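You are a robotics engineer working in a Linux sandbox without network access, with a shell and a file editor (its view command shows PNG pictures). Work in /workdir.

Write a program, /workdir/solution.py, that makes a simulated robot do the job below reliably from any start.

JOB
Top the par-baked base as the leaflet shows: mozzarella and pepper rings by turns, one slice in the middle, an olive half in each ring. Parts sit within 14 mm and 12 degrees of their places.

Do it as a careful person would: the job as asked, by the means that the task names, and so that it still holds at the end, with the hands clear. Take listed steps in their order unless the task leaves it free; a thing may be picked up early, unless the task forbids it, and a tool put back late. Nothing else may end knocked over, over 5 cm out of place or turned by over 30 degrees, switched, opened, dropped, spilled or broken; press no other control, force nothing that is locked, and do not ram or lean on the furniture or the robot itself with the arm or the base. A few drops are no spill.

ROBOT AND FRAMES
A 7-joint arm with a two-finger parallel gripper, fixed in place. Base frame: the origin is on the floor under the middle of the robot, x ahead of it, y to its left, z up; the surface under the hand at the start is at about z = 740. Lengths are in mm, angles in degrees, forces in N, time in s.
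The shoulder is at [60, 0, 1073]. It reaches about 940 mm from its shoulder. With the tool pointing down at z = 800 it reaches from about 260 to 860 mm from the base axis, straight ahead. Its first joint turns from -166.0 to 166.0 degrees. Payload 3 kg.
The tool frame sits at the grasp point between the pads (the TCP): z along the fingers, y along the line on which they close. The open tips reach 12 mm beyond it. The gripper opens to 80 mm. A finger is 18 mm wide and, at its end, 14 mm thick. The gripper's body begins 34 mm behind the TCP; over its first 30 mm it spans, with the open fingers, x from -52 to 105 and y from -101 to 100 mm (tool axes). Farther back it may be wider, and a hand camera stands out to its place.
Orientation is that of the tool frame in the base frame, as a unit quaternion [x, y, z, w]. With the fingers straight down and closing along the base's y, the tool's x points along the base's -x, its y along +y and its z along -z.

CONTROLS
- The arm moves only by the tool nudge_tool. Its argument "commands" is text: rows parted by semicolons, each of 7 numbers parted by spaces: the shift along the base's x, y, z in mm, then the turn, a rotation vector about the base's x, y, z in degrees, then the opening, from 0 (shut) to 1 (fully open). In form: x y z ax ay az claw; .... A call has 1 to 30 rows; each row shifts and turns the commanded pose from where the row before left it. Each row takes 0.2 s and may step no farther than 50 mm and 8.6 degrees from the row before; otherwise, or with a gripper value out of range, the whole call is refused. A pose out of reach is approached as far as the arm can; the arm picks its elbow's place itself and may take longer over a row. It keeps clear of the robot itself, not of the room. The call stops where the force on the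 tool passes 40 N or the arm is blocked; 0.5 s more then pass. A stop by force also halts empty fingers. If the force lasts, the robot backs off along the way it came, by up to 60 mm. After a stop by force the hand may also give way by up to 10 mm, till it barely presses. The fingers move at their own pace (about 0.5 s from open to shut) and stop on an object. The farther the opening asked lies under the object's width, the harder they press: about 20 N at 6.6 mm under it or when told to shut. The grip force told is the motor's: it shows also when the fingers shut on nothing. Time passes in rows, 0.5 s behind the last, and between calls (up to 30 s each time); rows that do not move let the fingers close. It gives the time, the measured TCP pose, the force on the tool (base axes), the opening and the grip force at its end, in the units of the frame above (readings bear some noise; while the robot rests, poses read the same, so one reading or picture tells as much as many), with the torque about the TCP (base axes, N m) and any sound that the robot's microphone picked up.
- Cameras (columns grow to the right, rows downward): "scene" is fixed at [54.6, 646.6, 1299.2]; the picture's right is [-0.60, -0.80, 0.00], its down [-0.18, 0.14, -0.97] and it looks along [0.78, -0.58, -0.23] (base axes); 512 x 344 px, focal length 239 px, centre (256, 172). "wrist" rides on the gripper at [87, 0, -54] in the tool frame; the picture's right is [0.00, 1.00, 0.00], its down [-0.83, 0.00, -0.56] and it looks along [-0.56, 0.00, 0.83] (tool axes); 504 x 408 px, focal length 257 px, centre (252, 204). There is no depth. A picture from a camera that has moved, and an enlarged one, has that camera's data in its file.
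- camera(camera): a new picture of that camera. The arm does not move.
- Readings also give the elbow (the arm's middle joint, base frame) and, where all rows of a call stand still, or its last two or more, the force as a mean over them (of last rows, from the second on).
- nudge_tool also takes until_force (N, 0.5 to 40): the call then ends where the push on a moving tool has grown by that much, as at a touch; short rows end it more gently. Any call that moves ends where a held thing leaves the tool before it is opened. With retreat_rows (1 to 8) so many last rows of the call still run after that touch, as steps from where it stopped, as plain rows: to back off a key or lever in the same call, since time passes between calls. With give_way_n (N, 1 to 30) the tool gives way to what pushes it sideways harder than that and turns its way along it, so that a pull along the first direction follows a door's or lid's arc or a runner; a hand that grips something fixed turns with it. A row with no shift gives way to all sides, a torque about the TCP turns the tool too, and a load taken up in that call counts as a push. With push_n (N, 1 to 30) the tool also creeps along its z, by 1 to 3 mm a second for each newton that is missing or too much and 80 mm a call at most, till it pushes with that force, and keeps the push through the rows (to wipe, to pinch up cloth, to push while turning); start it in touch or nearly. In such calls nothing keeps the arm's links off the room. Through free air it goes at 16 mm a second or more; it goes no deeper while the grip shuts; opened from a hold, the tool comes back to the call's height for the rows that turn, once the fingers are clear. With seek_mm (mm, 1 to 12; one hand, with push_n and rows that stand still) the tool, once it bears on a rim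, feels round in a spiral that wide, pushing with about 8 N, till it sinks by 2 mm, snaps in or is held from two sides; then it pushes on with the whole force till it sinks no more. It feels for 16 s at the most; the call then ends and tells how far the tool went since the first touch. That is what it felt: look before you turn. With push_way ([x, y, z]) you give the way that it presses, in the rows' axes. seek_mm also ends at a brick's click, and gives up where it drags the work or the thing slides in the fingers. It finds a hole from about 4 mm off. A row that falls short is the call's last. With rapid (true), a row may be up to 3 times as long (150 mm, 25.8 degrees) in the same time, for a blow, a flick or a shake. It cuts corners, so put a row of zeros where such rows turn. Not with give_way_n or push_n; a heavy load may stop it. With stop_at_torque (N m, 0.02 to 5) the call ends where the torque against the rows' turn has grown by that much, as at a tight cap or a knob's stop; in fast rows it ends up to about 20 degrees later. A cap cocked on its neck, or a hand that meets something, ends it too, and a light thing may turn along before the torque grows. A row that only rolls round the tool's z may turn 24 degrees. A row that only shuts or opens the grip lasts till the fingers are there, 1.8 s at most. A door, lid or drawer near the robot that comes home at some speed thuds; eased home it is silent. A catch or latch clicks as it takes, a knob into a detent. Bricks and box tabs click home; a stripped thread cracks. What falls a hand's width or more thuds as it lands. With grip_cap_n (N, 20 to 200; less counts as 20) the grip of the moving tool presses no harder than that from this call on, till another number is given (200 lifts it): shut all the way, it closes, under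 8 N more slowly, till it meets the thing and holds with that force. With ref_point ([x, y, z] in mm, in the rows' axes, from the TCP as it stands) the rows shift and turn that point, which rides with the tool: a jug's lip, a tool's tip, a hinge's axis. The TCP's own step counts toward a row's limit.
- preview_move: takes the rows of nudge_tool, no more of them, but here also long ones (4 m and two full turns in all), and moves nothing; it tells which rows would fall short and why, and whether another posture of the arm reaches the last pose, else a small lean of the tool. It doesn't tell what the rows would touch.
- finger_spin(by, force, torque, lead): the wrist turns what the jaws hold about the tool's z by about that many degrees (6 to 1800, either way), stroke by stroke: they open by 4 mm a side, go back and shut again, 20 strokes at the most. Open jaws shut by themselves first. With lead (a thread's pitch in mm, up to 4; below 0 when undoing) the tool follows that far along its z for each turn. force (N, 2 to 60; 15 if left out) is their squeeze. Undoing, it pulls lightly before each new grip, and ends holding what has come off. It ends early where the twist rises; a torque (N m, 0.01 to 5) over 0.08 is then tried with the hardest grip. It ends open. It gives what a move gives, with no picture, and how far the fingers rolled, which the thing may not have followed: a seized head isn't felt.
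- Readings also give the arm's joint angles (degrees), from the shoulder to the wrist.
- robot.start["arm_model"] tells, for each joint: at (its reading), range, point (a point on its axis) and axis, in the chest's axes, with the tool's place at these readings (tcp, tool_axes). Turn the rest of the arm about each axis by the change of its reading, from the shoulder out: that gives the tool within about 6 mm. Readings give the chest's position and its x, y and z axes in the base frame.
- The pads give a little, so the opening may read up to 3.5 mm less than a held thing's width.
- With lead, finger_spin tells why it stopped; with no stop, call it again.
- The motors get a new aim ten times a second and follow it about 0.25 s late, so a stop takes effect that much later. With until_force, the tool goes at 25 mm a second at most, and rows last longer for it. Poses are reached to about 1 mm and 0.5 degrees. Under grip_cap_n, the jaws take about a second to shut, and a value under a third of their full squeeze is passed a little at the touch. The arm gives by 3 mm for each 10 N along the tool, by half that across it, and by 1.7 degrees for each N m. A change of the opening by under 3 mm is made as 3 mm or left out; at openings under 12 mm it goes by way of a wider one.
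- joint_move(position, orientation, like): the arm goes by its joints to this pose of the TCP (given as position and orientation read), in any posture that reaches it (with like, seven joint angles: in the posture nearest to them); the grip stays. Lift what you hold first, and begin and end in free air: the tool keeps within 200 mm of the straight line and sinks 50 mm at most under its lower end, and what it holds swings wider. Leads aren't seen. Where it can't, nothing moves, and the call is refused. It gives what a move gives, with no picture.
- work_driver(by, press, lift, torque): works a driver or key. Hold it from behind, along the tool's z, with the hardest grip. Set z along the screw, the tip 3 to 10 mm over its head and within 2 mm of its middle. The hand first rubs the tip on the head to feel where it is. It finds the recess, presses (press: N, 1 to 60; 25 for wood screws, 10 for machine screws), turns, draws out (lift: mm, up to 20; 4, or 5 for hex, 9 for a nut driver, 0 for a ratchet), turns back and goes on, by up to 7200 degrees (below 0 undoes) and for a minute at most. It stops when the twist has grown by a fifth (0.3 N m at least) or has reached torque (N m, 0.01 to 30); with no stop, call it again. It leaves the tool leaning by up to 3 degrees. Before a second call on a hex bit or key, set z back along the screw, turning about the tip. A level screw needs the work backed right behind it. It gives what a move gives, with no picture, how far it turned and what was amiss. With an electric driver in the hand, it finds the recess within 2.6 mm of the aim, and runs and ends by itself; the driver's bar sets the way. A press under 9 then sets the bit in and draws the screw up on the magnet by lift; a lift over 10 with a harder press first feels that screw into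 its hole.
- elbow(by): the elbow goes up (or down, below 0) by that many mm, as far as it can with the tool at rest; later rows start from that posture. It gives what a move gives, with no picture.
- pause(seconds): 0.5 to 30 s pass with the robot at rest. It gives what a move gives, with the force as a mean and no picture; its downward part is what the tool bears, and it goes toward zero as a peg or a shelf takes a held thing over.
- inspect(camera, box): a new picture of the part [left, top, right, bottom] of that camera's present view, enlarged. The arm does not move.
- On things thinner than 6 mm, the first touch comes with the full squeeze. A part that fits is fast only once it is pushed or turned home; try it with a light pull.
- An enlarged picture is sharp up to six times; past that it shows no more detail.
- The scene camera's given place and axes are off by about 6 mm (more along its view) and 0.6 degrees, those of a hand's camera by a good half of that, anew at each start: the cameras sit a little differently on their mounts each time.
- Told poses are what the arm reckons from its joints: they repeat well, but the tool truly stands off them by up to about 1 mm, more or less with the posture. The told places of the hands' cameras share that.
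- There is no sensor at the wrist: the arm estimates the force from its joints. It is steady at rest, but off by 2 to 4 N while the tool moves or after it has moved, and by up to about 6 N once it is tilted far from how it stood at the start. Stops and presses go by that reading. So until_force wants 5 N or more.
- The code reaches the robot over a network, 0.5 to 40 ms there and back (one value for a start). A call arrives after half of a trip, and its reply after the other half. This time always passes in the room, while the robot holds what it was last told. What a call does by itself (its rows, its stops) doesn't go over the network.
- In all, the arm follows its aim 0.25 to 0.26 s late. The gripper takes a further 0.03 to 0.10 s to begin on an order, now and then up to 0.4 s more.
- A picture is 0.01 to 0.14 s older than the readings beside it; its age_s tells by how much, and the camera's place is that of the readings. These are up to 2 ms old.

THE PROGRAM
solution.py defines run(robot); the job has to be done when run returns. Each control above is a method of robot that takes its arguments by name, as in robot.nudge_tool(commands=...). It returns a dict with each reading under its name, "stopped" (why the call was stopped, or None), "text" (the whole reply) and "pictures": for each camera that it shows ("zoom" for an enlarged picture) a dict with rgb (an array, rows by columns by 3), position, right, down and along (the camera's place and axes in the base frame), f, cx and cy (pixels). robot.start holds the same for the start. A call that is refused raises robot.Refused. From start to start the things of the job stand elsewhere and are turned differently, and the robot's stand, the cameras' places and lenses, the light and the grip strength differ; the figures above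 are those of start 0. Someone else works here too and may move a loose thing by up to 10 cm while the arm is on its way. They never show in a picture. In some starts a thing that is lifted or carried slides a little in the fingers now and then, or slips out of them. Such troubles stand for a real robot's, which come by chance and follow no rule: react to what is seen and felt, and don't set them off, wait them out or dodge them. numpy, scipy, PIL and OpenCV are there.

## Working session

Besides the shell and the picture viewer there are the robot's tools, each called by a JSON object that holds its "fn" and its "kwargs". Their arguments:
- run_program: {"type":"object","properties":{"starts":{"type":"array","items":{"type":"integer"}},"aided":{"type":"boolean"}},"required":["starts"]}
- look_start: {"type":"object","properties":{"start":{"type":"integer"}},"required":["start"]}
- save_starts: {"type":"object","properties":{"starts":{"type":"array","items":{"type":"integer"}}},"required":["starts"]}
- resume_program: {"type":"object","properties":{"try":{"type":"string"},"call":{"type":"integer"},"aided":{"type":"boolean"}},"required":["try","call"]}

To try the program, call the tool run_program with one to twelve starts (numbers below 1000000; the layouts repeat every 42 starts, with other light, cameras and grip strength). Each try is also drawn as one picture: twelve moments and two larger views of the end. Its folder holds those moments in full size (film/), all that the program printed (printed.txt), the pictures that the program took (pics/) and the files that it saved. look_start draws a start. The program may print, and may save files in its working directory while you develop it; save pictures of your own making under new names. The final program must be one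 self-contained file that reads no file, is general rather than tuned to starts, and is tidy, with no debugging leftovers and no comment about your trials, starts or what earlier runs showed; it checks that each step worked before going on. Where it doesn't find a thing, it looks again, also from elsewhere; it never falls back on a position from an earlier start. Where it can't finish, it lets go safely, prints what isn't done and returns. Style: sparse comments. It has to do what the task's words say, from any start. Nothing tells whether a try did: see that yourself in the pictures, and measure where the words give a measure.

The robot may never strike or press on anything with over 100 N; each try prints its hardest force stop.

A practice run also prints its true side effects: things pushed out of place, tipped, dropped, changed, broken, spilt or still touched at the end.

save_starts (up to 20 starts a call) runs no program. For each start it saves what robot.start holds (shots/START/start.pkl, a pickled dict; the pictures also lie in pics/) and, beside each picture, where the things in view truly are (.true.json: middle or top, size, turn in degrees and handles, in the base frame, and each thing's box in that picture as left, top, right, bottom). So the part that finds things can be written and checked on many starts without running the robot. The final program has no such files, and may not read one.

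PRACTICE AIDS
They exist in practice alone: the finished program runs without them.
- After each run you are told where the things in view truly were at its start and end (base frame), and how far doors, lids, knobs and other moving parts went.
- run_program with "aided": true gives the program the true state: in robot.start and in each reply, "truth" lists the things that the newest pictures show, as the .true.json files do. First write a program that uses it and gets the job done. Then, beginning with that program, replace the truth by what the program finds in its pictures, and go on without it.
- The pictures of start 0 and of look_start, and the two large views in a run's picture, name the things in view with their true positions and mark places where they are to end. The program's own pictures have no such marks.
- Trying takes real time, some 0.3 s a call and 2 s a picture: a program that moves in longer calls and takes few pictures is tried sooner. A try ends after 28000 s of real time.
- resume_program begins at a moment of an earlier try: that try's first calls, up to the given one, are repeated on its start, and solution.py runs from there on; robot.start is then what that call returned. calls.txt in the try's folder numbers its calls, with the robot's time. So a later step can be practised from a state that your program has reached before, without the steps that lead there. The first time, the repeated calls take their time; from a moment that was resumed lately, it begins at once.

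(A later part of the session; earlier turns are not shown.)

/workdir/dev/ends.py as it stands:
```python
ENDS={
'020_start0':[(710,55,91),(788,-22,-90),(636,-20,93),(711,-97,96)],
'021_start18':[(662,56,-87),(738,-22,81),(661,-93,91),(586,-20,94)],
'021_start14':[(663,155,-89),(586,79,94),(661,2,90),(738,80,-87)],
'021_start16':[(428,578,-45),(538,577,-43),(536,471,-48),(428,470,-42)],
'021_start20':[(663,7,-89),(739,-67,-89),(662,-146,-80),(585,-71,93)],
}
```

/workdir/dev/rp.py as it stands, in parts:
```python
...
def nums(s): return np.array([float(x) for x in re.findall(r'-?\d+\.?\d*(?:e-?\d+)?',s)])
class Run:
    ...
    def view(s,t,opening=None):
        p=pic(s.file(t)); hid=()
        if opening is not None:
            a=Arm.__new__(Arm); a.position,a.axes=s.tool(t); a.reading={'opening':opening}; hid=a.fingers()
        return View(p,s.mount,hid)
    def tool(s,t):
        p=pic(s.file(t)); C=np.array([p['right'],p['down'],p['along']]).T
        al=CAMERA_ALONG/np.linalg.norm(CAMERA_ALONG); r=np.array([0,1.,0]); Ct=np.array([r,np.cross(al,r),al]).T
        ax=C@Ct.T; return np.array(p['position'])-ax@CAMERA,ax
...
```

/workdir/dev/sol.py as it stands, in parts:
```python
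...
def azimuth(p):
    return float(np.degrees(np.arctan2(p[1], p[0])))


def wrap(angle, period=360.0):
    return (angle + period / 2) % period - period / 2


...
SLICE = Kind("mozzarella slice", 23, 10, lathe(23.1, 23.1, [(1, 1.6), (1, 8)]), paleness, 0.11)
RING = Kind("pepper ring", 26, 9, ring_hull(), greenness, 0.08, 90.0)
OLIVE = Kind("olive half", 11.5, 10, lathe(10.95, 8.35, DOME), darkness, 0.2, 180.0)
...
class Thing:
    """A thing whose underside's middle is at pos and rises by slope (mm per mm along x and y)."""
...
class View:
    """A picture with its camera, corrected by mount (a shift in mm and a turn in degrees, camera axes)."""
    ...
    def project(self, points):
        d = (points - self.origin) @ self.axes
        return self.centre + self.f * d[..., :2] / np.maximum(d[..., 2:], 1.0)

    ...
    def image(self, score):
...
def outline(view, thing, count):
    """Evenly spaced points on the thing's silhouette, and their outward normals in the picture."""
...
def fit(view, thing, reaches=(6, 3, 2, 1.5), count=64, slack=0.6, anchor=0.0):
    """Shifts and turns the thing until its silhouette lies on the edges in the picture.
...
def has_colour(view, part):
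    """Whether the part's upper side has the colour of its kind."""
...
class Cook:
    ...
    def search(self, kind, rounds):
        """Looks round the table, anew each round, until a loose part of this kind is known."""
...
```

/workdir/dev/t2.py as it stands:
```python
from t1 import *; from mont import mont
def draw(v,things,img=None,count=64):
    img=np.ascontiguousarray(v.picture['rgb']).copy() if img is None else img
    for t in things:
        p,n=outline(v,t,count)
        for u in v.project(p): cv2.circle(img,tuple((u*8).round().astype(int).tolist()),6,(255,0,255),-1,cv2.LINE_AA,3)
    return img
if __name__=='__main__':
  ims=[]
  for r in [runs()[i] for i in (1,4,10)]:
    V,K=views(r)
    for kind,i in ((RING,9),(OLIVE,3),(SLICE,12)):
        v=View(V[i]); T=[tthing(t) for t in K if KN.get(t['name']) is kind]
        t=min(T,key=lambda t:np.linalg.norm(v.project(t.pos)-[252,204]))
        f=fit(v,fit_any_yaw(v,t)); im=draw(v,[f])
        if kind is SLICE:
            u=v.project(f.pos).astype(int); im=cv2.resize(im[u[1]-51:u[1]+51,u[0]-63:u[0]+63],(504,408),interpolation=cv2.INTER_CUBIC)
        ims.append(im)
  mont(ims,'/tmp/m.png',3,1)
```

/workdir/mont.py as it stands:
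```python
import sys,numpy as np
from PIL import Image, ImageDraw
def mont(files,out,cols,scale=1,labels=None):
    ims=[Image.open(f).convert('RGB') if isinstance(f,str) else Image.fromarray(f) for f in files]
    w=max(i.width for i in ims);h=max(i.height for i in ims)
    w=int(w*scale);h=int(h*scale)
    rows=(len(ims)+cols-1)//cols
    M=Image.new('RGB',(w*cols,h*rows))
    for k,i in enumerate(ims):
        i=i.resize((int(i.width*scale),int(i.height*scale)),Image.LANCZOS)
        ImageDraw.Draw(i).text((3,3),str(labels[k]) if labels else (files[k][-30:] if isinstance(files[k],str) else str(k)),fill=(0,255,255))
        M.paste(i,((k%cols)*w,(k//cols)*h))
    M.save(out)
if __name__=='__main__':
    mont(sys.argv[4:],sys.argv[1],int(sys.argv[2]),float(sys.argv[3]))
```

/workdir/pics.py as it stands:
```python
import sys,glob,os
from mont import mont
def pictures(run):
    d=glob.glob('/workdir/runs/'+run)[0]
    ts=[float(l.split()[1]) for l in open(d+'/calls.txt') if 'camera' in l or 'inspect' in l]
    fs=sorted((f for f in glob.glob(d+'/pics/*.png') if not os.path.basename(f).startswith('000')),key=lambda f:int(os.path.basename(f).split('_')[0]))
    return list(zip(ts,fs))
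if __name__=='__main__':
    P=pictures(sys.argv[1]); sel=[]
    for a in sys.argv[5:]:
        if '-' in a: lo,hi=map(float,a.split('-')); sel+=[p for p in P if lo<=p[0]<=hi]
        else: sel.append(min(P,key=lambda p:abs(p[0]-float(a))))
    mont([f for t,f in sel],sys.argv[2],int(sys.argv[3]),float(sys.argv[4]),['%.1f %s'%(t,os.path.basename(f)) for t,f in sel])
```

View /tmp/m.png

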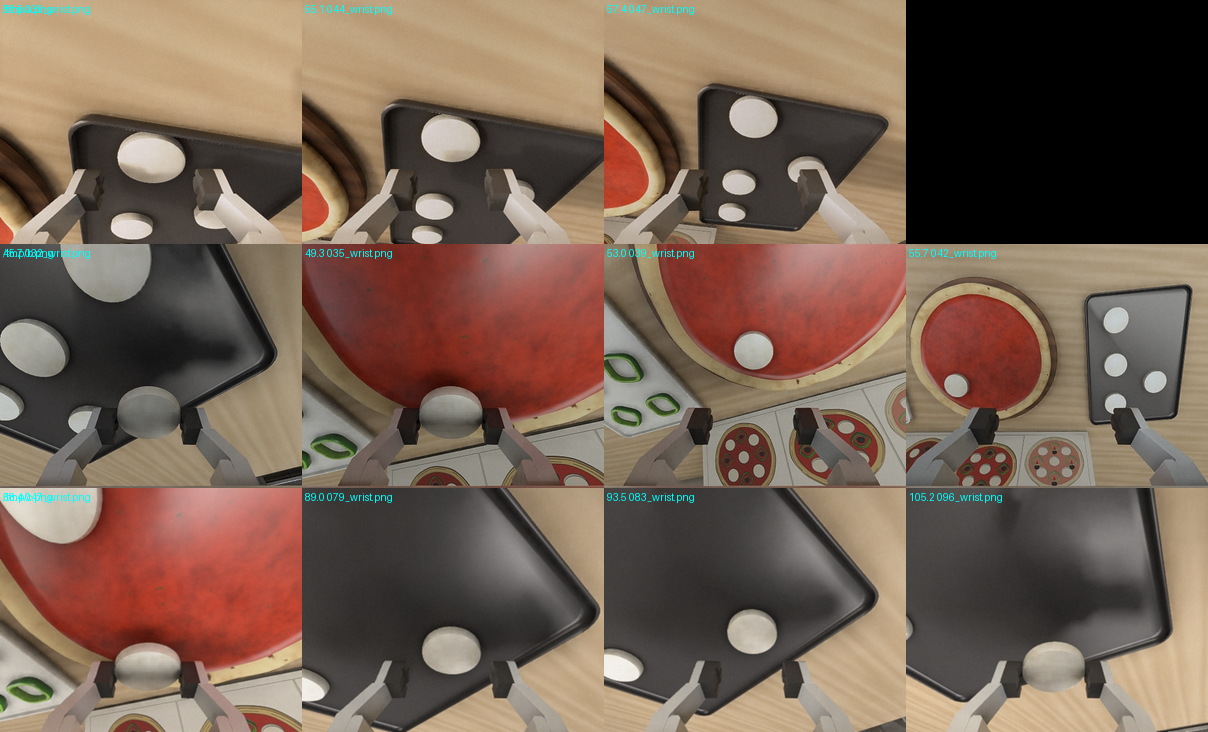

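```bash
cd /workdir/runs; ls; for d in 00[2-9]* 01[0-4]*; do echo "== $d $(wc -l < $d/printed.txt)"; grep -iE "mozz|slice|ask" $d/printed.txt | head -14 | cut -c1-170; done 2>/dev/null | head -120
```

```text
004_start5
005_start5
006_start0
007_start3
008_start3
009_start3
009_start8
009_start9
010_start3
010_start8
010_start9
011_start14
011_start8
011_start9
012_start14
012_start8
013_start9
014_start9
015_start9
016_start21
016_start4
016_start6
017_start21
017_start4
017_start6
018_start1
018_start12
018_start13
018_start14
018_start15
018_start18
018_start20
018_start24
018_start33
018_start37
018_start41
018_start9
019_start18
020_start0
021_start14
021_start16
021_start18
021_start20
== 004_start5 
== 005_start5 2
[{'name': 'mozzarella slice', 'centre': [178.0, 706.0, 749.0], 'size': [46.0, 46.0, 10.0], 'yaw': 2.0, 'tilt': 0, 'foot_top_z': [744.0, 754.0]}, {'name': 'mozzarella slic
== 006_start0 17
== 007_start3 27
go [450   0 745] -> [449.5   0.  752.2] t 15.9 F [-1.4, 1.0, 0.1] open 0.0 21.3 stopped in row 16: the force on the tool changed by as much as was asked; the commanded po
go [450   0 745] -> [ 4.496e+02 -7.000e-01  7.524e+02] t 23.6 F [-1.0, -0.4, -0.1] open 20.0 0.0 stopped in row 16: the force on the tool changed by as much as was asked;
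go [450   0 745] -> [ 4.503e+02 -3.000e-01  7.522e+02] t 31.4 F [-2.8, -0.6, 5.2] open 48.1 0.1 stopped in row 16: the force on the tool changed by as much as was asked; 
== 008_start3 93
    {'name': 'mozzarella slice', 'centre': [591.0, 206.0, 791.0], 'size': [46.0, 46.0, 10.0], 'yaw': -33.0, 'tilt': 0, 'foot_top_z': [786.0, 796.0]}
    {'name': 'mozzarella slice', 'centre': [663.0, -19.0, 792.0], 'size': [46.0, 46.0, 10.0], 'yaw': -33.0, 'tilt': 0, 'foot_top_z': [787.0, 797.0]}
    {'name': 'mozzarella slice', 'centre': [662.0, -20.0, 768.0], 'size': [46.0, 46.0, 10.0], 'yaw': -33.0, 'tilt': 0, 'foot_top_z': [763.0, 773.0]}
    {'name': 'mozzarella slice', 'centre': [663.0, -20.0, 764.0], 'size': [46.0, 46.0, 10.0], 'yaw': -33.0, 'tilt': 0, 'foot_top_z': [759.0, 769.0]}
    {'name': 'mozzarella slice', 'centre': [663.0, -20.0, 764.0], 'size': [46.0, 46.0, 10.0], 'yaw': -33.0, 'tilt': 0, 'foot_top_z': [759.0, 769.0]}
    {'name': 'mozzarella slice', 'centre': [674.0, 226.0, 791.0], 'size': [46.0, 46.0, 10.0], 'yaw': 14.0, 'tilt': 1, 'foot_top_z': [785.0, 796.0]}
    {'name': 'mozzarella slice', 'centre': [615.0, 46.0, 764.0], 'size': [46.0, 46.0, 10.0], 'yaw': -29.0, 'tilt': 3, 'foot_top_z': [757.0, 771.0]}
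    {'name': 'mozzarella slice', 'centre': [615.0, 46.0, 763.0], 'size': [46.0, 46.0, 10.0], 'yaw': -29.0, 'tilt': 3, 'foot_top_z': [756.0, 769.0]}
    {'name': 'mozzarella slice', 'centre': [616.0, 46.0, 764.0], 'size': [46.0, 46.0, 10.0], 'yaw': -29.0, 'tilt': 3, 'foot_top_z': [758.0, 770.0]}
    {'name': 'mozzarella slice', 'centre': [616.0, 46.0, 764.0], 'size': [46.0, 46.0, 10.0], 'yaw': -29.0, 'tilt': 3, 'foot_top_z': [758.0, 770.0]}
== 009_start3 73
== 009_start8 71
== 009_start9 71
== 010_start3 71
== 010_start8 71
== 010_start9 71
== 011_start14 106
== 011_start8 106
== 011_start9 106
== 012_start14 64
== 012_start8 64
== 013_start9 250
{'stopped': None, 'text': 'would fall short: row 1, 2 (row 1: the arm is stretched; short by 22.0 mm and 0.0 degrees; no clear posture reaches the last pose from here)', 
== 014_start9 81
```

```bash
cd /workdir/runs; grep -v "{'name" 008_start3/printed.txt | cut -c1-150 | head -24; echo; head -30 009_start8/printed.txt | cut -c1-150; echo;  head -30 010_start9/printed.txt | cut -c1-150; cat 010_start9/solution.py | tail -40
```

```text
go [590 207 790] -> [591.3 206.8 790.7] t 3.5 F [0.3, -0.3, -1.8] open 62.1 0.1 None []
go [590 207 758] -> [590.  207.2 757.8] t 4.8 F [-0.7, 1.4, -2.1] open 62.1 0.1 None []
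go [590.  207.2 757.8] -> [588.8 208.  756.7] t 6.9 F [-0.4, 1.0, -2.8] open 49.9 0.0 None []
go [588.8 208.  756.7] -> [588.9 208.2 757.6] t 8.0 F [-0.8, 1.3, -2.6] open 46.1 0.0 None []
go [588.9 208.2 757.6] -> [588.9 208.2 757.6] t 9.6 F [-1.0, 1.1, -2.5] open 43.2 1.6 None []
go [590 207 800] -> [590.6 206.  799.5] t 10.8 F [0.2, 0.9, 0.0] open 42.9 1.5 None []
go [662 -20 800] -> [662.1 -18.7 800.7] t 12.9 F [0.7, 0.0, 0.0] open 42.9 1.6 None []
go [662 -20 778] -> [661.4 -20.2 777.2] t 14.2 F [0.5, 1.3, -1.5] open 42.9 1.4 None []
go [661.4 -20.2 777.2] -> [661.7 -20.3 777.4] t 15.5 F [0.6, 1.2, -0.9] open 53.9 0.1 None []
go [662 -20 820] -> [661.8 -19.8 820.1] t 16.7 F [-0.6, 1.7, -1.6] open 53.9 0.1 None []
go [673 226 790] -> [673.4 226.7 790.6] t 18.6 F [0.6, -1.5, -0.6] open 62.1 0.1 None []
go [673 226 758] -> [673.3 225.3 757.6] t 19.9 F [0.3, 0.9, 0.6] open 62.1 0.0 None []
go [673.3 225.3 757.6] -> [673.3 225.3 757.6] t 21.1 F [0.0, 0.7, 0.7] open 44.4 0.0 stopped in row 3: the held thing left the tool; the commanded pos
go [673.3 225.3 757.6] -> [673.3 225.3 757.6] t 22.3 F [0.1, 0.8, 0.9] open 41.2 0.0 stopped in row 3: the held thing left the tool; the commanded pos
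go [673.3 225.3 757.6] -> [673.4 225.3 758. ] t 23.4 F [0.3, 0.7, 0.8] open 37.4 1.0 stopped in row 3: the held thing left the tool; the commanded pos
go [673.4 225.3 758. ] -> [673.5 225.4 758.4] t 24.5 F [-0.3, 0.3, 0.2] open 22.3 26.2 None []
go [673 226 800] -> [672.4 226.  799.6] t 25.6 F [0.0, 0.3, 1.0] open 16.2 26.8 None []
go [608.3  33.7 800. ] -> [608.7  33.6 801. ] t 27.6 F [-0.8, 1.1, -1.6] open 0.0 20.9 stopped in row 7: the held thing left the tool; the commanded p
go [608.3  33.7 777. ] -> [608.4  33.5 779.1] t 29.0 F [-1.4, -0.4, 4.8] open 0.0 20.8 None []
go [608.4  33.5 779.1] -> [608.2  33.4 779.3] t 31.4 F [-0.3, 0.1, -0.2] open 53.9 0.1 None []
go [608.3  33.7 820. ] -> [607.9  33.6 817.7] t 32.5 F [0.1, 2.1, -2.2] open 53.9 0.2 None []
go [ 685 -261  790] -> [ 685.6 -260.7  789.7] t 34.4 F [-0.3, 1.3, -1.8] open 61.8 0.1 None []
go [ 685 -261  758] -> [ 684.3 -260.9  757.9] t 35.7 F [0.0, -0.6, -2.2] open 61.8 0.0 None []
go [ 684.3 -260.9  757.9] -> [ 684.4 -260.9  758. ] t 37.0 F [-0.1, -0.7, -2.1] open 49.9 0.0 None []

go [560 230 900] -> [559.  230.1 899.8] t 2.5 F [-1.7, -1.3, 0.5] open 80.0 0.1 None []
===== -46.0 ['cap', 48, 45]
go [549. 170. 830.] -> [550.2 170.  830.4] t 3.7 F [-0.1, -0.1, 0.1] open 80.0 0.1 None []
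go [569. 170. 780.] -> [568.8 169.4 780.3] t 4.7 F [-0.3, -0.5, 1.8] open 56.0 0.0 None []
go [569. 170. 758.] -> [568.7 170.2 757.5] t 5.8 F [-0.6, -0.6, 0.3] open 56.0 0.0 None []
go [568.7 170.2 757.5] -> [568.7 170.2 757.5] t 6.8 F [-0.6, -0.6, 0.3] open 48.0 0.1 None []
    48.0 0.0
go [568.7 170.2 757.5] -> [568.7 170.2 757.7] t 9.6 F [-0.7, -0.8, 0.9] open 43.4 1.2 None []
    43.3 1.0
go [569. 170. 775.] -> [568.9 170.2 774.3] t 12.1 F [-1.2, 0.8, 0.2] open 43.3 1.0 None []
   lifted [[570.0, 170.0, 766.0]]
go [569.  170.  758.5] -> [569.3 170.6 759.5] t 13.0 F [-0.5, -0.3, 1.9] open 43.3 1.7 None []
go [569.3 170.6 759.5] -> [569.3 170.6 759.4] t 14.0 F [-0.6, -0.3, 1.9] open 56.3 0.1 None []
go [569. 170. 780.] -> [568.2 169.3 779.7] t 14.7 F [-1.3, -0.2, 0.8] open 56.3 0.0 None []
go [549. 170. 830.] -> [549.8 170.  829.2] t 15.7 F [-0.1, -1.1, 1.2] open 80.0 0.1 None []
===== 52.0 ['cap', 47.5, 44.5]
go [592. 250. 830.] -> [592.3 249.8 830.4] t 16.9 F [-1.4, 0.6, 0.7] open 80.0 0.0 None []
go [612. 250. 780.] -> [611.6 250.3 780.5] t 17.9 F [-0.7, 1.4, 1.0] open 56.0 0.0 None []
go [612. 250. 758.] -> [612.  250.  758.1] t 19.1 F [-0.6, -0.6, 1.6] open 56.0 0.1 None []
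go [612.  250.  758.1] -> [611.9 250.  758.1] t 19.8 F [0.3, -1.6, 1.1] open 48.0 0.1 None []
    48.0 0.1
go [611.9 250.  758.1] -> [611.9 250.1 758.2] t 22.6 F [0.2, -1.6, 1.3] open 44.3 0.3 None []
    44.2 0.4
go [612. 250. 775.] -> [611.7 249.9 774.6] t 25.1 F [-1.5, -0.1, 0.6] open 44.2 0.1 None []
   lifted [[612.0, 250.0, 766.0]]
go [612.  250.  758.5] -> [612.8 250.  758.7] t 26.1 F [0.0, 0.4, 1.2] open 44.2 0.6 None []
go [612.8 250.  758.7] -> [612.8 250.  758.5] t 26.8 F [-0.3, 0.8, 1.3] open 56.2 0.0 None []
go [612. 250. 780.] -> [611.7 249.9 779.4] t 27.7 F [-0.1, -0.2, 0.7] open 56.2 0.1 None []
go [592. 250. 830.] -> [592.6 250.5 831.2] t 28.9 F [0.0, 0.5, 0.2] open 80.0 0.1 None []
===== 9.0 ['cap', 47, 44]

go [560 230 900] -> [559.5 228.5 900.7] t 4.1 F [-0.3, 0.2, 0.0] open 79.9 0.1 None []
===== -45.0 [62, 41]
go [569. 276. 830.] -> [569.7 276.8 829.5] t 5.2 F [0.9, -0.7, 0.0] open 79.9 0.0 None []
go [589. 276. 780.] -> [588.5 276.2 779.4] t 6.8 F [-0.3, -0.6, 1.2] open 56.1 0.1 None []
go [589. 276. 758.] -> [588.8 276.5 757.2] t 8.0 F [0.7, 0.0, -0.1] open 56.1 0.0 None []
go [588.8 276.5 757.2] -> [588.6 276.5 758.1] t 8.9 F [0.7, 0.2, 0.0] open 62.0 0.0 None []
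    62.0 0.0
go [588.6 276.5 758.1] -> [588.7 276.5 758.3] t 16.3 F [0.2, 0.6, 0.8] open 39.3 4.2 stopped in row 1: the held thing left the tool; the commanded pos
    39.3 4.0
go [589. 276. 775.] -> [588.6 275.9 775.1] t 23.8 F [-0.1, 0.1, 0.2] open 39.3 3.5 None []
   lifted [[589.0, 276.0, 766.0]]
go [589.  276.  758.5] -> [589.4 276.7 758.9] t 25.2 F [-1.2, -0.3, 2.8] open 39.9 8.7 None []
go [589.4 276.7 758.9] -> [589.6 275.3 758.7] t 26.1 F [-0.2, 0.1, 1.2] open 55.8 0.0 None []
go [589. 276. 780.] -> [588.6 276.3 779.2] t 26.8 F [0.8, -0.5, 0.2] open 55.8 0.1 None []
go [569. 276. 830.] -> [569.  276.4 831.1] t 27.9 F [0.9, -0.6, 1.3] open 79.9 0.2 None []
===== 53.0 [62, 40]
go [612. 356. 830.] -> [612.  356.3 829.1] t 29.1 F [1.8, -0.9, 0.8] open 79.9 0.1 None []
go [632. 356. 780.] -> [632.2 355.9 781.3] t 30.0 F [-0.1, -0.1, 0.3] open 55.8 0.2 None []
go [632. 356. 758.] -> [631.6 356.  756.5] t 31.1 F [-0.1, 0.1, 0.9] open 55.8 0.1 None []
go [631.6 356.  756.5] -> [631.5 356.  756.4] t 32.0 F [0.0, -0.2, 1.0] open 61.7 0.1 None []
    61.7 0.1
go [631.5 356.  756.4] -> [631.6 356.  756.5] t 39.5 F [0.1, 0.1, 0.9] open 38.6 4.3 stopped in row 1: the held thing left the tool; the commanded pos
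    38.6 3.6
go [632. 356. 775.] -> [631.6 356.2 774.7] t 47.0 F [0.3, -0.5, 1.3] open 38.6 3.8 None []
   lifted [[632.0, 356.0, 767.0]]
go [632.  356.  758.5] -> [632.4 355.9 758.5] t 48.0 F [0.0, -0.2, 0.3] open 38.6 3.8 None []
go [632.4 355.9 758.5] -> [632.4 355.9 758.7] t 48.9 F [0.0, -0.1, 0.2] open 55.4 0.0 None []
go [632. 356. 780.] -> [631.7 355.7 780.7] t 49.7 F [0.3, -0.4, 1.3] open 55.4 0.1 None []
go [612. 356. 830.] -> [611.9 355.9 829.6] t 50.6 F [1.9, -0.2, 0.1] open 79.5 0.1 None []
===== 9.0 [62, 39]
        rows=[' '.join('%.3f'%v for v in [*(d/n),*(w/n),s.claw])]*n+['0 0 0 0 0 0 %.3f'%s.claw]*hold
        while rows:
            s.last=s.r.nudge_tool(commands=';'.join(rows[:30]),**kw); rows=rows[30:]
        s.p=np.array(s.last['position'],float); s.q=R.from_quat(s.last['orientation'])
        print('go',np.round(p,1),'->',s.p,'t',s.last['time'],'F',s.last['contact_force'],'open',s.last['opening'],s.last['grip_force'],s.last['stopped'],list(s.last['pictures']))
        return s.last
def proj(pic,P):
    d=np.asarray(P,float)-pic['position']; z=d@pic['along']
    return np.stack([pic['cx']+pic['f']*(d@pic['right'])/z,pic['cy']+pic['f']*(d@pic['down'])/z],-1)
def zoom(robot,pic,P,half):
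    u,v=proj(pic,P)
    return robot.inspect(camera='wrist',box=[int(u-half*1.235),int(v-half),int(u+half*1.235),int(v+half)])
def run(robot):
    a=Arm(robot)
    import builtins
    a.go([560,230,900],down(0))
    T=[t for t in robot.camera(camera='wrist')['truth'] if 'mozz' in t['name']]
    T.sort(key=lambda t:t['centre'][0])
    k=int(abs(robot.start['position'][0]*10))%1000
    plans={618:[[56,40],[56,38],[56,36],[56,34],[56,32]],5:[[60,40],[60,39],[60,38],[60,37],[60,30]],693:[[62,41],[62,40],[62,39],[62,38],[62,28]]}[k]
    def size(p):
        a.go([p[0]-20,p[1],830],down(0,-15),1)
        pic=robot.camera(camera='wrist')['pictures']['wrist']
        zoom(robot,pic,[p[0],p[1],754],60)
    for t,plan in zip(T,plans):
        p=t['centre'][:2]; print('=====',t['yaw'],plan)
        size(p)
        a.go([*p,780],down(0),56/80)
        a.go([*p,758],step=15,hold=1)
        kw={}
        for w in plan:
            if w=='cap': kw=dict(grip_cap_n=20); continue
            a.go(a.p,claw=w/80,**kw)
            r=robot.pause(seconds=6); print('   ',r['opening'],r['grip_force'])
        a.go([*p,775],step=15)
        print('   lifted',[u['centre'] for u in robot.camera(camera='wrist')['truth'] if 'mozz' in u['name'] and np.hypot(u['centre'][0]-p[0],u['centre'][1]-p[1])<20])
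        a.go([*p,758.5],step=15)
        a.go(a.p,claw=56/80)
        a.go([*p,780])
        size(p)
```

```bash
cd /workdir/dev; cp ../runs/020_start0/printed.txt /tmp/p0.txt; cat > t9.py <<'E'
from rp import *
from t2 import draw
from mont import mont
def hands(names,kindname):
    for n in names:
        R=Run(n); cur=None
        for l in R.T:
            t=float(l.split()[0])
            if ' pick ' in l: cur=l
            if ' hand ' in l and kindname in cur:
                w=float(re.search(r' w([\d.]+) F',l).group(1)); F=float(l.split('F')[-1])
                yield R,t,w,F,cur,l
names=['021_start18','021_start14','021_start16','021_start20']
if __name__=='__main__':
  def mk(k): return lambda r,g,b: np.log(b+12)+k*np.log((b+8)/(r+8))
  ks=(0,0.7,1.5); kinds=[replace(SLICE,score=mk(k)) for k in ks]
  for R,t,w,F,cur,l in hands(names,'slice'):
    v=R.view(t,w); p,ax=R.tool(t); e=p+ax[:,2]*14.3; s='%s %5.1f F%.1f'%(R.dir[-2:],t,F)
    for K in kinds:
        f=fit(v,Thing(K,e),(9,5,2.5,1.5)); s+=' | %5.1f %5.1f m%.2f sw%4.1f'%(*((f.pos-e)@ax)[:2],f.match/f.seen,f.swell)
    print(s,has_colour(v,Thing(SLICE,e)))
E
python3 t9.py
```

```text
18  36.5 F0.7 |  -1.7   1.2 m0.76 sw 0.5 |  -1.4   0.4 m0.66 sw 0.4 |  -1.6   0.9 m0.68 sw 0.5 True
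18  40.0 F1.5 |  -1.5   0.4 m0.65 sw 0.5 |  -1.5   0.4 m0.68 sw 0.6 |  -1.5   0.3 m0.68 sw 0.6 True
18  58.6 F1.1 |   0.6  -2.0 m0.76 sw 0.6 |   0.9  -2.7 m0.79 sw 0.8 |   0.9  -2.8 m0.79 sw 0.9 True
18  61.6 F2.1 |  -0.1   1.7 m0.79 sw 0.6 |  -0.0   1.3 m0.76 sw 0.5 |  -0.0   1.1 m0.74 sw 0.5 True
18  77.9 F1.3 |  -0.7  -0.5 m0.73 sw 0.2 |  -0.7  -0.2 m0.78 sw 0.0 |  -0.7  -0.2 m0.76 sw 0.1 True
18  80.5 F1.0 |  -0.8   0.5 m0.76 sw 0.1 |  -0.9   0.3 m0.76 sw 0.1 |  -0.8   0.3 m0.76 sw 0.1 True
18  97.1 F1.2 |   1.4   1.3 m0.70 sw-0.1 |   1.3   0.2 m0.63 sw-0.1 |   1.2  -0.1 m0.63 sw-0.1 True
18  99.9 F1.6 |   1.1  -2.5 m0.72 sw 0.3 |   1.0  -2.2 m0.76 sw 0.3 |   1.0  -2.0 m0.81 sw 0.2 True
18 115.6 F0.7 |  -0.1   0.2 m1.00 sw-0.4 |  -0.1   0.1 m1.00 sw-0.4 |  -0.1   0.1 m1.00 sw-0.4 True
18 118.2 F0.0 |   0.0   0.3 m0.71 sw-0.4 |  -0.0   0.3 m0.71 sw-0.4 |  -0.0   0.3 m0.71 sw-0.4 True
14  35.6 F0.4 |   0.1   0.9 m0.82 sw-0.1 |   0.1   0.9 m0.82 sw-0.1 |   0.1   0.8 m0.85 sw-0.1 True
14  39.0 F0.6 |   0.1   0.7 m0.88 sw 0.1 |   0.1   0.7 m0.88 sw 0.1 |   0.2   0.7 m0.88 sw 0.1 True
14  55.1 F0.0 |  12.0   3.9 m0.17 sw 0.0 |  10.6   6.4 m0.14 sw-0.0 |   8.5   7.0 m0.08 sw-0.3 True
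14  67.0 F1.2 |   0.1   0.1 m0.71 sw 0.6 |   0.1   0.0 m0.71 sw 0.6 |   0.1   0.2 m0.71 sw 0.6 True
14  69.8 F1.1 |  -0.1   0.8 m0.76 sw 0.6 |  -0.1   0.8 m0.76 sw 0.6 |  -0.2   1.0 m0.76 sw 0.6 True
14  87.3 F0.6 |   0.5  -0.2 m0.82 sw 0.4 |   0.5  -0.2 m0.84 sw 0.4 |   0.5  -0.1 m0.84 sw 0.4 True
14  90.3 F1.0 |   0.6  -0.0 m0.78 sw 0.5 |   0.6   0.1 m0.78 sw 0.5 |   0.6   0.1 m0.78 sw 0.5 True
14 107.9 F1.3 |   1.7   0.3 m0.75 sw 0.2 |   1.6   0.5 m0.78 sw 0.2 |   1.5   0.6 m0.75 sw 0.2 True
14 110.3 F1.1 |   1.6  -0.2 m0.67 sw 0.2 |   1.7  -0.3 m0.69 sw 0.2 |   1.6   0.2 m0.70 sw 0.1 True
14 135.1 F1.0 |   3.0   0.3 m0.65 sw-0.2 |   3.0   0.1 m0.68 sw-0.2 |   3.0   0.3 m0.62 sw-0.2 True
14 137.2 F0.4 |   3.1  -0.6 m0.72 sw-0.3 |   3.1  -0.2 m0.68 sw-0.3 |   3.3   0.6 m0.75 sw-0.3 True
16  45.6 F0.1 |   2.5   1.1 m0.51 sw-0.0 |   2.5   0.9 m0.68 sw-0.1 |   2.6   1.0 m0.80 sw-0.1 True
16  49.3 F0.6 |   2.4  -0.4 m0.35 sw-0.1 |   2.3  -0.6 m0.38 sw 0.0 |   2.9  -0.9 m0.65 sw-0.4 True
16  67.7 F2.0 |   1.3   0.2 m0.67 sw 0.1 |   1.2   0.3 m0.64 sw 0.1 |   1.3   0.3 m0.69 sw 0.1 True
16  70.8 F0.7 |   4.7  -0.4 m0.68 sw-0.6 |   4.6   0.0 m0.66 sw-0.6 |   4.6  -0.1 m0.66 sw-0.6 True
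16  87.2 F1.4 |   3.6   0.2 m1.00 sw-1.0 |   3.6   0.1 m1.00 sw-1.0 |   3.6   0.1 m1.00 sw-1.0 True
16  89.9 F0.9 |   3.6   0.1 m1.00 sw-1.0 |   3.6   0.1 m1.00 sw-1.0 |   3.6   0.1 m1.00 sw-1.0 True
16 110.4 F1.0 |  -2.4   0.8 m0.63 sw-0.9 |  -2.5   0.7 m0.61 sw-0.9 |  -2.4   0.5 m0.63 sw-0.9 True
16 113.6 F0.9 |  -2.2  -0.7 m0.40 sw-0.6 |  -1.9  -0.8 m0.71 sw-0.8 |  -2.0  -0.5 m0.70 sw-0.8 True
16 130.7 F1.2 |  -3.8  -1.4 m0.69 sw-0.6 |  -3.9  -1.9 m0.58 sw-0.4 |  -3.8  -2.0 m0.52 sw-0.4 True
16 134.5 F1.1 |  -3.2   1.3 m0.57 sw-0.6 |  -3.3   0.8 m0.71 sw-0.7 |  -3.4   0.8 m0.71 sw-0.7 True
20  36.5 F1.0 |  -0.4   1.2 m0.76 sw 0.2 |  -0.1   0.7 m0.74 sw 0.1 |  -0.2   0.8 m0.76 sw 0.1 True
20  40.1 F1.2 |  -0.3   1.1 m0.77 sw 0.2 |  -0.3   0.9 m0.74 sw 0.2 |  -0.3   0.9 m0.74 sw 0.2 True
20  55.4 F1.0 |   1.3   0.5 m0.82 sw-0.3 |   1.3   0.5 m0.82 sw-0.3 |   1.3   0.5 m0.82 sw-0.4 True
20  58.4 F0.8 |   0.9   0.9 m0.51 sw 0.2 |   1.1   0.9 m0.68 sw 0.0 |   1.2   0.9 m0.89 sw-0.1 True
20  74.8 F0.8 |  -0.1  -0.7 m0.67 sw 0.6 |  -0.1  -0.7 m0.67 sw 0.6 |  -0.1  -0.7 m0.67 sw 0.6 True
20  77.2 F1.5 |  -0.3   0.4 m0.74 sw 0.6 |  -0.3   0.4 m0.74 sw 0.6 |  -0.3   0.4 m0.74 sw 0.6 True
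20  93.5 F0.1 |   3.9   0.8 m0.03 sw-0.0 |   2.9   0.2 m0.03 sw 0.0 |  -0.4   4.0 m0.05 sw 0.0 True
20 105.1 F0.9 |   1.5   2.1 m0.45 sw-0.0 |   1.4   1.2 m0.54 sw-0.1 |   1.5  -0.2 m0.62 sw 0.0 True
20 116.9 F1.1 |  -0.1   1.3 m0.46 sw 0.3 |   0.1  -0.3 m0.68 sw 0.3 |   0.1  -0.2 m0.79 sw 0.2 True
20 128.5 F0.0 | -12.3  -1.1 m0.10 sw 0.0 | -15.3  -1.2 m0.23 sw 0.0 | -14.2  -2.0 m0.33 sw-0.4 True
20 140.2 F1.0 |   1.4  -1.2 m0.44 sw-0.0 |   1.3  -1.1 m0.44 sw 0.0 |   1.3  -1.1 m0.46 sw-0.0 True
20 151.4 F0.8 |   2.1  -0.4 m0.68 sw-0.7 |   2.1  -0.4 m0.68 sw-0.7 |   2.0  -0.4 m0.68 sw-0.7 True
20 153.8 F1.3 |   1.2  -0.4 m0.79 sw 0.1 |   1.3  -0.5 m0.77 sw 0.2 |   1.3  -0.5 m0.77 sw 0.2 True
20 172.1 F0.4 |  -0.2   0.4 m0.74 sw 0.1 |  -0.3   0.4 m0.77 sw 0.1 |  -0.3   0.4 m0.77 sw 0.1 True
20 174.4 F0.4 |  -0.3  -1.0 m0.69 sw 0.4 |  -0.3  -1.0 m0.72 sw 0.4 |  -0.2   0.3 m0.82 sw 0.2 True
```

```bash
cd /workdir/dev; cat > t10.py <<'E'
from t9 import *
from ends import ENDS
def mk(k):
    def sc(r,g,b):
        hi=np.maximum(r,g); return -np.log(hi+12)-k*(hi-np.minimum(np.minimum(r,g),b))/(hi+20)
    return sc
ks=(0,0.6,1.2,2.0); kinds=[replace(OLIVE,score=mk(k)) for k in ks]
E_={k:[] for k in ('hand0','hand1','zoom','full')}; ims=[]
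for n in names:
    R=Run(n); H=[h for h in hands([n],'olive')]
    last={}
    for i,l in enumerate(R.T):
        if ' pick ' in l: cur=l
        if ' put ' in l and 'olive' in cur:
            x=nums(l); T=min(ENDS[n],key=lambda e:np.hypot(e[0]-x[1],e[1]-x[2]))
            if np.hypot(T[0]-x[1],T[1]-x[2])<9: last[T]=(x[0],x[5])
    for T,(t,yaw) in last.items():
        s='%s %5.1f skew%4.0f'%(n[-2:],t,wrap(T[2]-yaw,180))
        hs=[h for h in H if h[1]<t][-2:]
        for j,(_,th,w,F,cur,l) in enumerate(hs):
            v=R.view(th,w); p,ax=R.tool(th); ty=azimuth(ax[:,1])-90; y=ty+T[2]-yaw; r=[]
            for K in kinds:
                f=fit(v,Thing(K,p+ax[:,2]*14.3,y+3),(9,5,2.5,1.5)); r.append(wrap(f.yaw-y,180))
            E_['hand%d'%j].append(r); s+=' | '+' '.join('%5.1f'%a for a in r)
            if abs(r[0])>4: ims.append(draw(v,[replace(f,yaw=y)]))
        after=[p for p in R.P if t+2<p[0]<t+4.2]
        for tt,fn in after:
            v=View(pic(fn),R.mount); r=[]
            for K in kinds:
                f=fit(v,Thing(K,np.array([T[0],T[1],759.]),T[2]+5)); r.append(wrap(f.yaw-T[2],180))
            E_['zoom' if 'zoom' in fn else 'full'].append(r); s+=' | '+' '.join('%5.1f'%a for a in r)
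        print(s)
for k,e in E_.items(): print(k,np.sqrt(np.mean(np.square(e),0)).round(1),np.median(np.abs(e),0).round(1))
mont(ims[:8],'/tmp/m.png',4,.7)
E
python3 t10.py
```

```text
18 229.7 skew   2 |  -1.9  -2.4  -1.4  -1.8 |  -2.0  -1.8  -1.9  -2.0 |   0.4   0.6   0.1  -0.3 |   1.1   0.6   0.3  -0.4
18 249.5 skew -38 |   6.8   5.2   5.7   6.3 |   8.1   7.8   5.8   5.4 |  -0.2   0.1   0.6   1.4
18 389.7 skew   3 |  -1.5  -0.9  -1.0  -0.6 |  49.6 -27.6 -28.9 -64.3 |  -1.0  -0.8  -0.5  -3.5
18 411.5 skew   1 |  -1.6  -1.2  -1.5  -1.3 |  -1.0  -1.3  -1.0  -1.1 |   1.3   0.8  -0.4  -0.1 |   3.0   2.7   2.1   1.5
14 235.7 skew  -2 |  -0.5  -0.7  -1.0  -0.8 |  -0.9  -0.7  -0.4  -0.3 |  -0.4   0.2   0.2  -0.5 |  -0.1   0.3   0.6   0.4
14 256.0 skew  18 |  -2.6  -2.6  -2.7  -2.8 |  -3.0  -3.5  -3.7  -2.6 |   0.6   0.3   0.1  -1.3
14 276.7 skew  11 |  -2.1  -2.5  -2.4  -2.0 |  -4.4  -3.7  -2.7  -1.9 |   1.2   0.9   0.8   0.1
14 307.2 skew  -1 |  -1.4  -0.8  -0.7  -1.1 |  -0.5  -0.2  -0.9  -0.7 |  -0.1  -0.1  -0.0  -1.4 |  -0.7  -1.2  -1.9  -2.2
16 242.4 skew   0 |   0.4   0.4   0.6   0.6 |  -0.1   0.1  -0.5  -0.1 |   0.2   0.0  -0.2  -0.1
16 263.6 skew   0 |  -0.2   0.2   0.3   0.5 |  -2.7  -2.1  -2.0  -1.9 |   0.5   0.5   0.5   0.7
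16 284.8 skew  16 | -15.2 -14.8 -14.9 -14.3 |  -2.9  -2.9  -2.1  -1.0 |   0.1  -0.3  -0.4  -0.4
16 316.3 skew -14 |   0.5  -1.3  -2.1  -2.4 |   3.2   3.3   2.3   1.9 |  -0.3  -0.5   0.2   1.3 |   4.1  -1.9  -2.4  -1.3
20 296.5 skew   2 |  -1.2  -1.2  -0.9  -1.0 |  -1.1  -0.8  -1.4  -1.0 |   0.5  -0.2  -0.2  -1.3 |  -1.4  -1.8  -1.3  -0.5
20 316.7 skew   1 |   0.4   0.4   0.2   0.4 |  -0.2   0.2  -0.2   0.1 |   2.5   1.8   1.1   0.8 |  -1.6   0.5   0.7   0.7
20 337.1 skew  30 |  -3.9  -4.3  -4.8  -4.4 |  -5.6  -7.1  -4.6  -4.0 |   2.1   0.8  -0.1  -0.2 |  -4.0  -4.8  -0.5   1.7
20 365.2 skew  55 |   0.7   1.5   2.8   4.0 |   2.0   4.0   3.5   2.8 |   0.3  -0.1  -1.1  -1.6 |  -4.4  -5.5  -6.2  -5.5
hand0 [4.5 4.3 4.4 4.4] [1.5 1.2 1.4 1.5]
hand1 [12.8  7.7  7.7 16.2] [2.4 2.5 2.1 1.9]
zoom [2.7 2.8 2.5 2.2] [1.6 1.8 1.3 1.3]
full [1.  0.7 0.5 1.3] [0.5 0.4 0.3 0.7]
```

View /tmp/m.png

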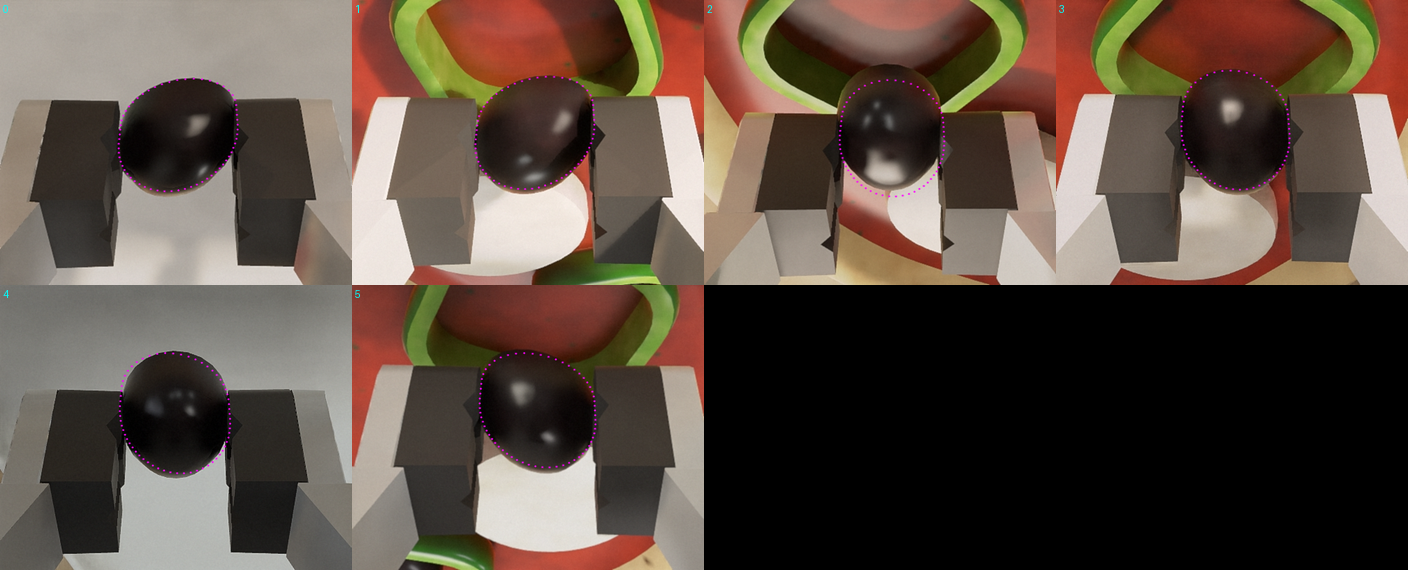

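```bash
cd /workdir/dev; cat > t11.py <<'E'
from t9 import *
ims=[];lab=[]
for R,t,w,F,cur,l in hands(names,'ring'):
    if w<40: continue
    v=R.view(t,w); p,ax=R.tool(t); e=p+ax[:,2]*14.3; ty=azimuth(ax[:,1])-90
    g=Thing(RING,e,ty+45); f=fit(v,g,(9,5,2.5,1.5)); f2=fit(v,g,(3,2,1.5))
    print('%s %5.1f'%(R.dir[-2:],t),' | '.join('%5.1f %5.1f y%5.1f m%.2f sw%4.1f'%(*((f.pos-e)@ax)[:2],f.yaw-g.yaw,f.match/f.seen,f.swell) for f in (f,f2)))
    if abs(f.yaw-g.yaw)>4:
        im=np.ascontiguousarray(v.picture['rgb']).copy(); im[np.isnan(v.image(redness))]//=2; u=v.project(e).astype(int)
        im=cv2.resize(im[u[1]-75:u[1]+55,u[0]-80:u[0]+80],None,fx=3,fy=3,interpolation=cv2.INTER_CUBIC)
        for q in v.project(outline(v,f,64)[0]): cv2.circle(im,tuple((((q-u+[80,75]+.5)*3).round().astype(int)).tolist()),1,(255,0,255),-1)
        ims.append(im)
mont(ims[:6],'/tmp/m.png',3,1)
E
python3 t11.py
```

```text
18 136.0   1.9   0.8 y -3.1 m0.82 sw 0.7 |   1.9   0.8 y -2.9 m0.82 sw 0.7
18 139.6   2.1  -0.1 y -3.0 m0.87 sw 0.9 |   2.0  -0.2 y -4.9 m0.85 sw 0.8
18 142.8   2.1   0.1 y  1.1 m0.92 sw 0.9 |   2.1   0.0 y  0.6 m0.92 sw 0.9
18 146.2   2.1  -0.1 y -3.9 m0.89 sw 0.8 |   2.1  -0.1 y -3.5 m0.87 sw 0.8
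18 163.8   3.2   0.6 y -1.1 m0.75 sw 0.5 |   3.2  -1.0 y  2.0 m0.75 sw 0.5
18 166.3   3.4  -1.1 y  2.2 m0.82 sw 0.9 |   2.8   0.4 y 11.9 m0.74 sw 0.6
18 182.8   0.3   0.5 y -1.5 m0.79 sw 1.1 |   0.3   0.6 y -1.3 m0.79 sw 1.1
18 185.2   0.6  -0.2 y -5.1 m0.89 sw 0.9 |   0.9   0.0 y -2.5 m0.82 sw 0.8
18 323.9  -9.7   0.9 y  3.7 m0.80 sw-0.5 |  -2.8  -2.1 y 23.3 m0.12 sw-0.0
18 327.2 -10.1  -1.3 y -0.5 m0.78 sw-0.2 |  -4.2  -0.5 y 11.2 m0.10 sw-0.0
18 361.4   1.3   0.8 y -2.3 m0.87 sw 0.7 |   1.4   0.8 y -1.8 m0.85 sw 0.7
18 363.9   1.3  -0.1 y -3.0 m0.89 sw 0.8 |   1.4  -0.1 y -2.5 m0.92 sw 0.8
14 153.9   1.8   0.6 y -3.1 m0.87 sw 0.6 |   1.8   0.6 y -3.1 m0.87 sw 0.6
14 157.6   2.0   0.8 y  0.2 m0.87 sw 0.8 |   1.9   0.9 y  0.6 m0.84 sw 0.8
14 173.4   0.6   1.3 y -1.7 m0.87 sw 1.0 |   0.7   1.3 y -1.0 m0.90 sw 0.9
14 176.0   0.5  -0.0 y  6.4 m0.85 sw 0.9 |   0.6  -0.1 y  6.2 m0.87 sw 0.9
14 192.4   1.4   0.4 y  2.9 m0.85 sw 0.8 |   1.4   0.7 y  2.0 m0.87 sw 0.8
14 195.0   1.9   0.4 y -2.1 m0.89 sw 0.9 |   2.0   0.5 y -2.1 m0.87 sw 0.9
14 210.8  -0.9  -0.7 y  2.5 m0.79 sw 0.8 |  -0.9  -0.6 y  2.3 m0.79 sw 0.8
14 213.3  -0.9   0.4 y -4.7 m0.95 sw 1.0 |  -0.9   0.3 y -4.5 m0.97 sw 0.9
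16 151.9   1.7   1.0 y -3.0 m0.82 sw 0.7 |   1.6   1.0 y -4.4 m0.82 sw 0.7
16 155.0   1.9   0.4 y -2.0 m0.90 sw 0.6 |   1.9   0.4 y -1.3 m0.87 sw 0.6
16 171.5   3.5  -1.2 y  0.8 m0.72 sw 0.4 |   3.5   0.3 y -7.1 m0.78 sw-0.1
16 174.8   3.5  -0.4 y  3.8 m0.90 sw 0.4 |   3.5  -0.4 y  4.1 m0.90 sw 0.4
16 191.1   2.6   0.6 y -2.9 m0.79 sw 0.4 |   2.6   0.5 y -2.8 m0.78 sw 0.3
16 193.5   2.8   0.2 y -3.8 m0.87 sw 0.4 |   2.9   0.3 y -2.6 m0.85 sw 0.4
16 210.5   1.9   0.0 y  3.7 m0.88 sw-0.4 |   1.9   0.2 y  4.1 m0.88 sw-0.4
16 213.9   2.1  -0.3 y -4.6 m0.76 sw-0.0 |   2.2   0.1 y -3.0 m0.88 sw 0.1
16 217.3   2.2  -0.7 y  1.3 m0.83 sw 0.0 |   2.2  -0.6 y  1.3 m0.86 sw-0.0
16 220.7   2.2   0.6 y -2.5 m0.86 sw 0.1 |   2.2   0.6 y -2.4 m0.86 sw 0.1
20 192.1   0.8   1.4 y -1.3 m0.82 sw 0.6 |   0.9  -0.7 y  2.3 m0.74 sw 0.4
20 196.6   0.9   0.4 y  1.1 m0.84 sw 0.7 |   0.9   0.8 y  0.8 m0.86 sw 0.8
20 213.2  -0.4   1.7 y -2.2 m0.79 sw 0.4 |  -0.3   1.7 y -1.9 m0.79 sw 0.4
20 216.2  -0.6  -0.6 y  3.3 m0.82 sw 0.9 |  -0.5  -0.5 y  2.8 m0.81 sw 0.9
20 233.2   1.2  -0.6 y  0.7 m0.79 sw 0.4 |   1.2  -0.6 y  0.8 m0.79 sw 0.4
20 235.9   1.4   0.6 y -6.9 m0.82 sw 0.4 |   1.5   0.6 y -6.5 m0.85 sw 0.4
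20 271.6   0.9  -0.2 y  2.7 m0.82 sw 0.1 |   1.0  -0.4 y  1.8 m0.82 sw 0.2
20 274.9   1.2   0.5 y -3.7 m0.87 sw 0.3 |   1.2   0.6 y -3.2 m0.82 sw 0.3
```

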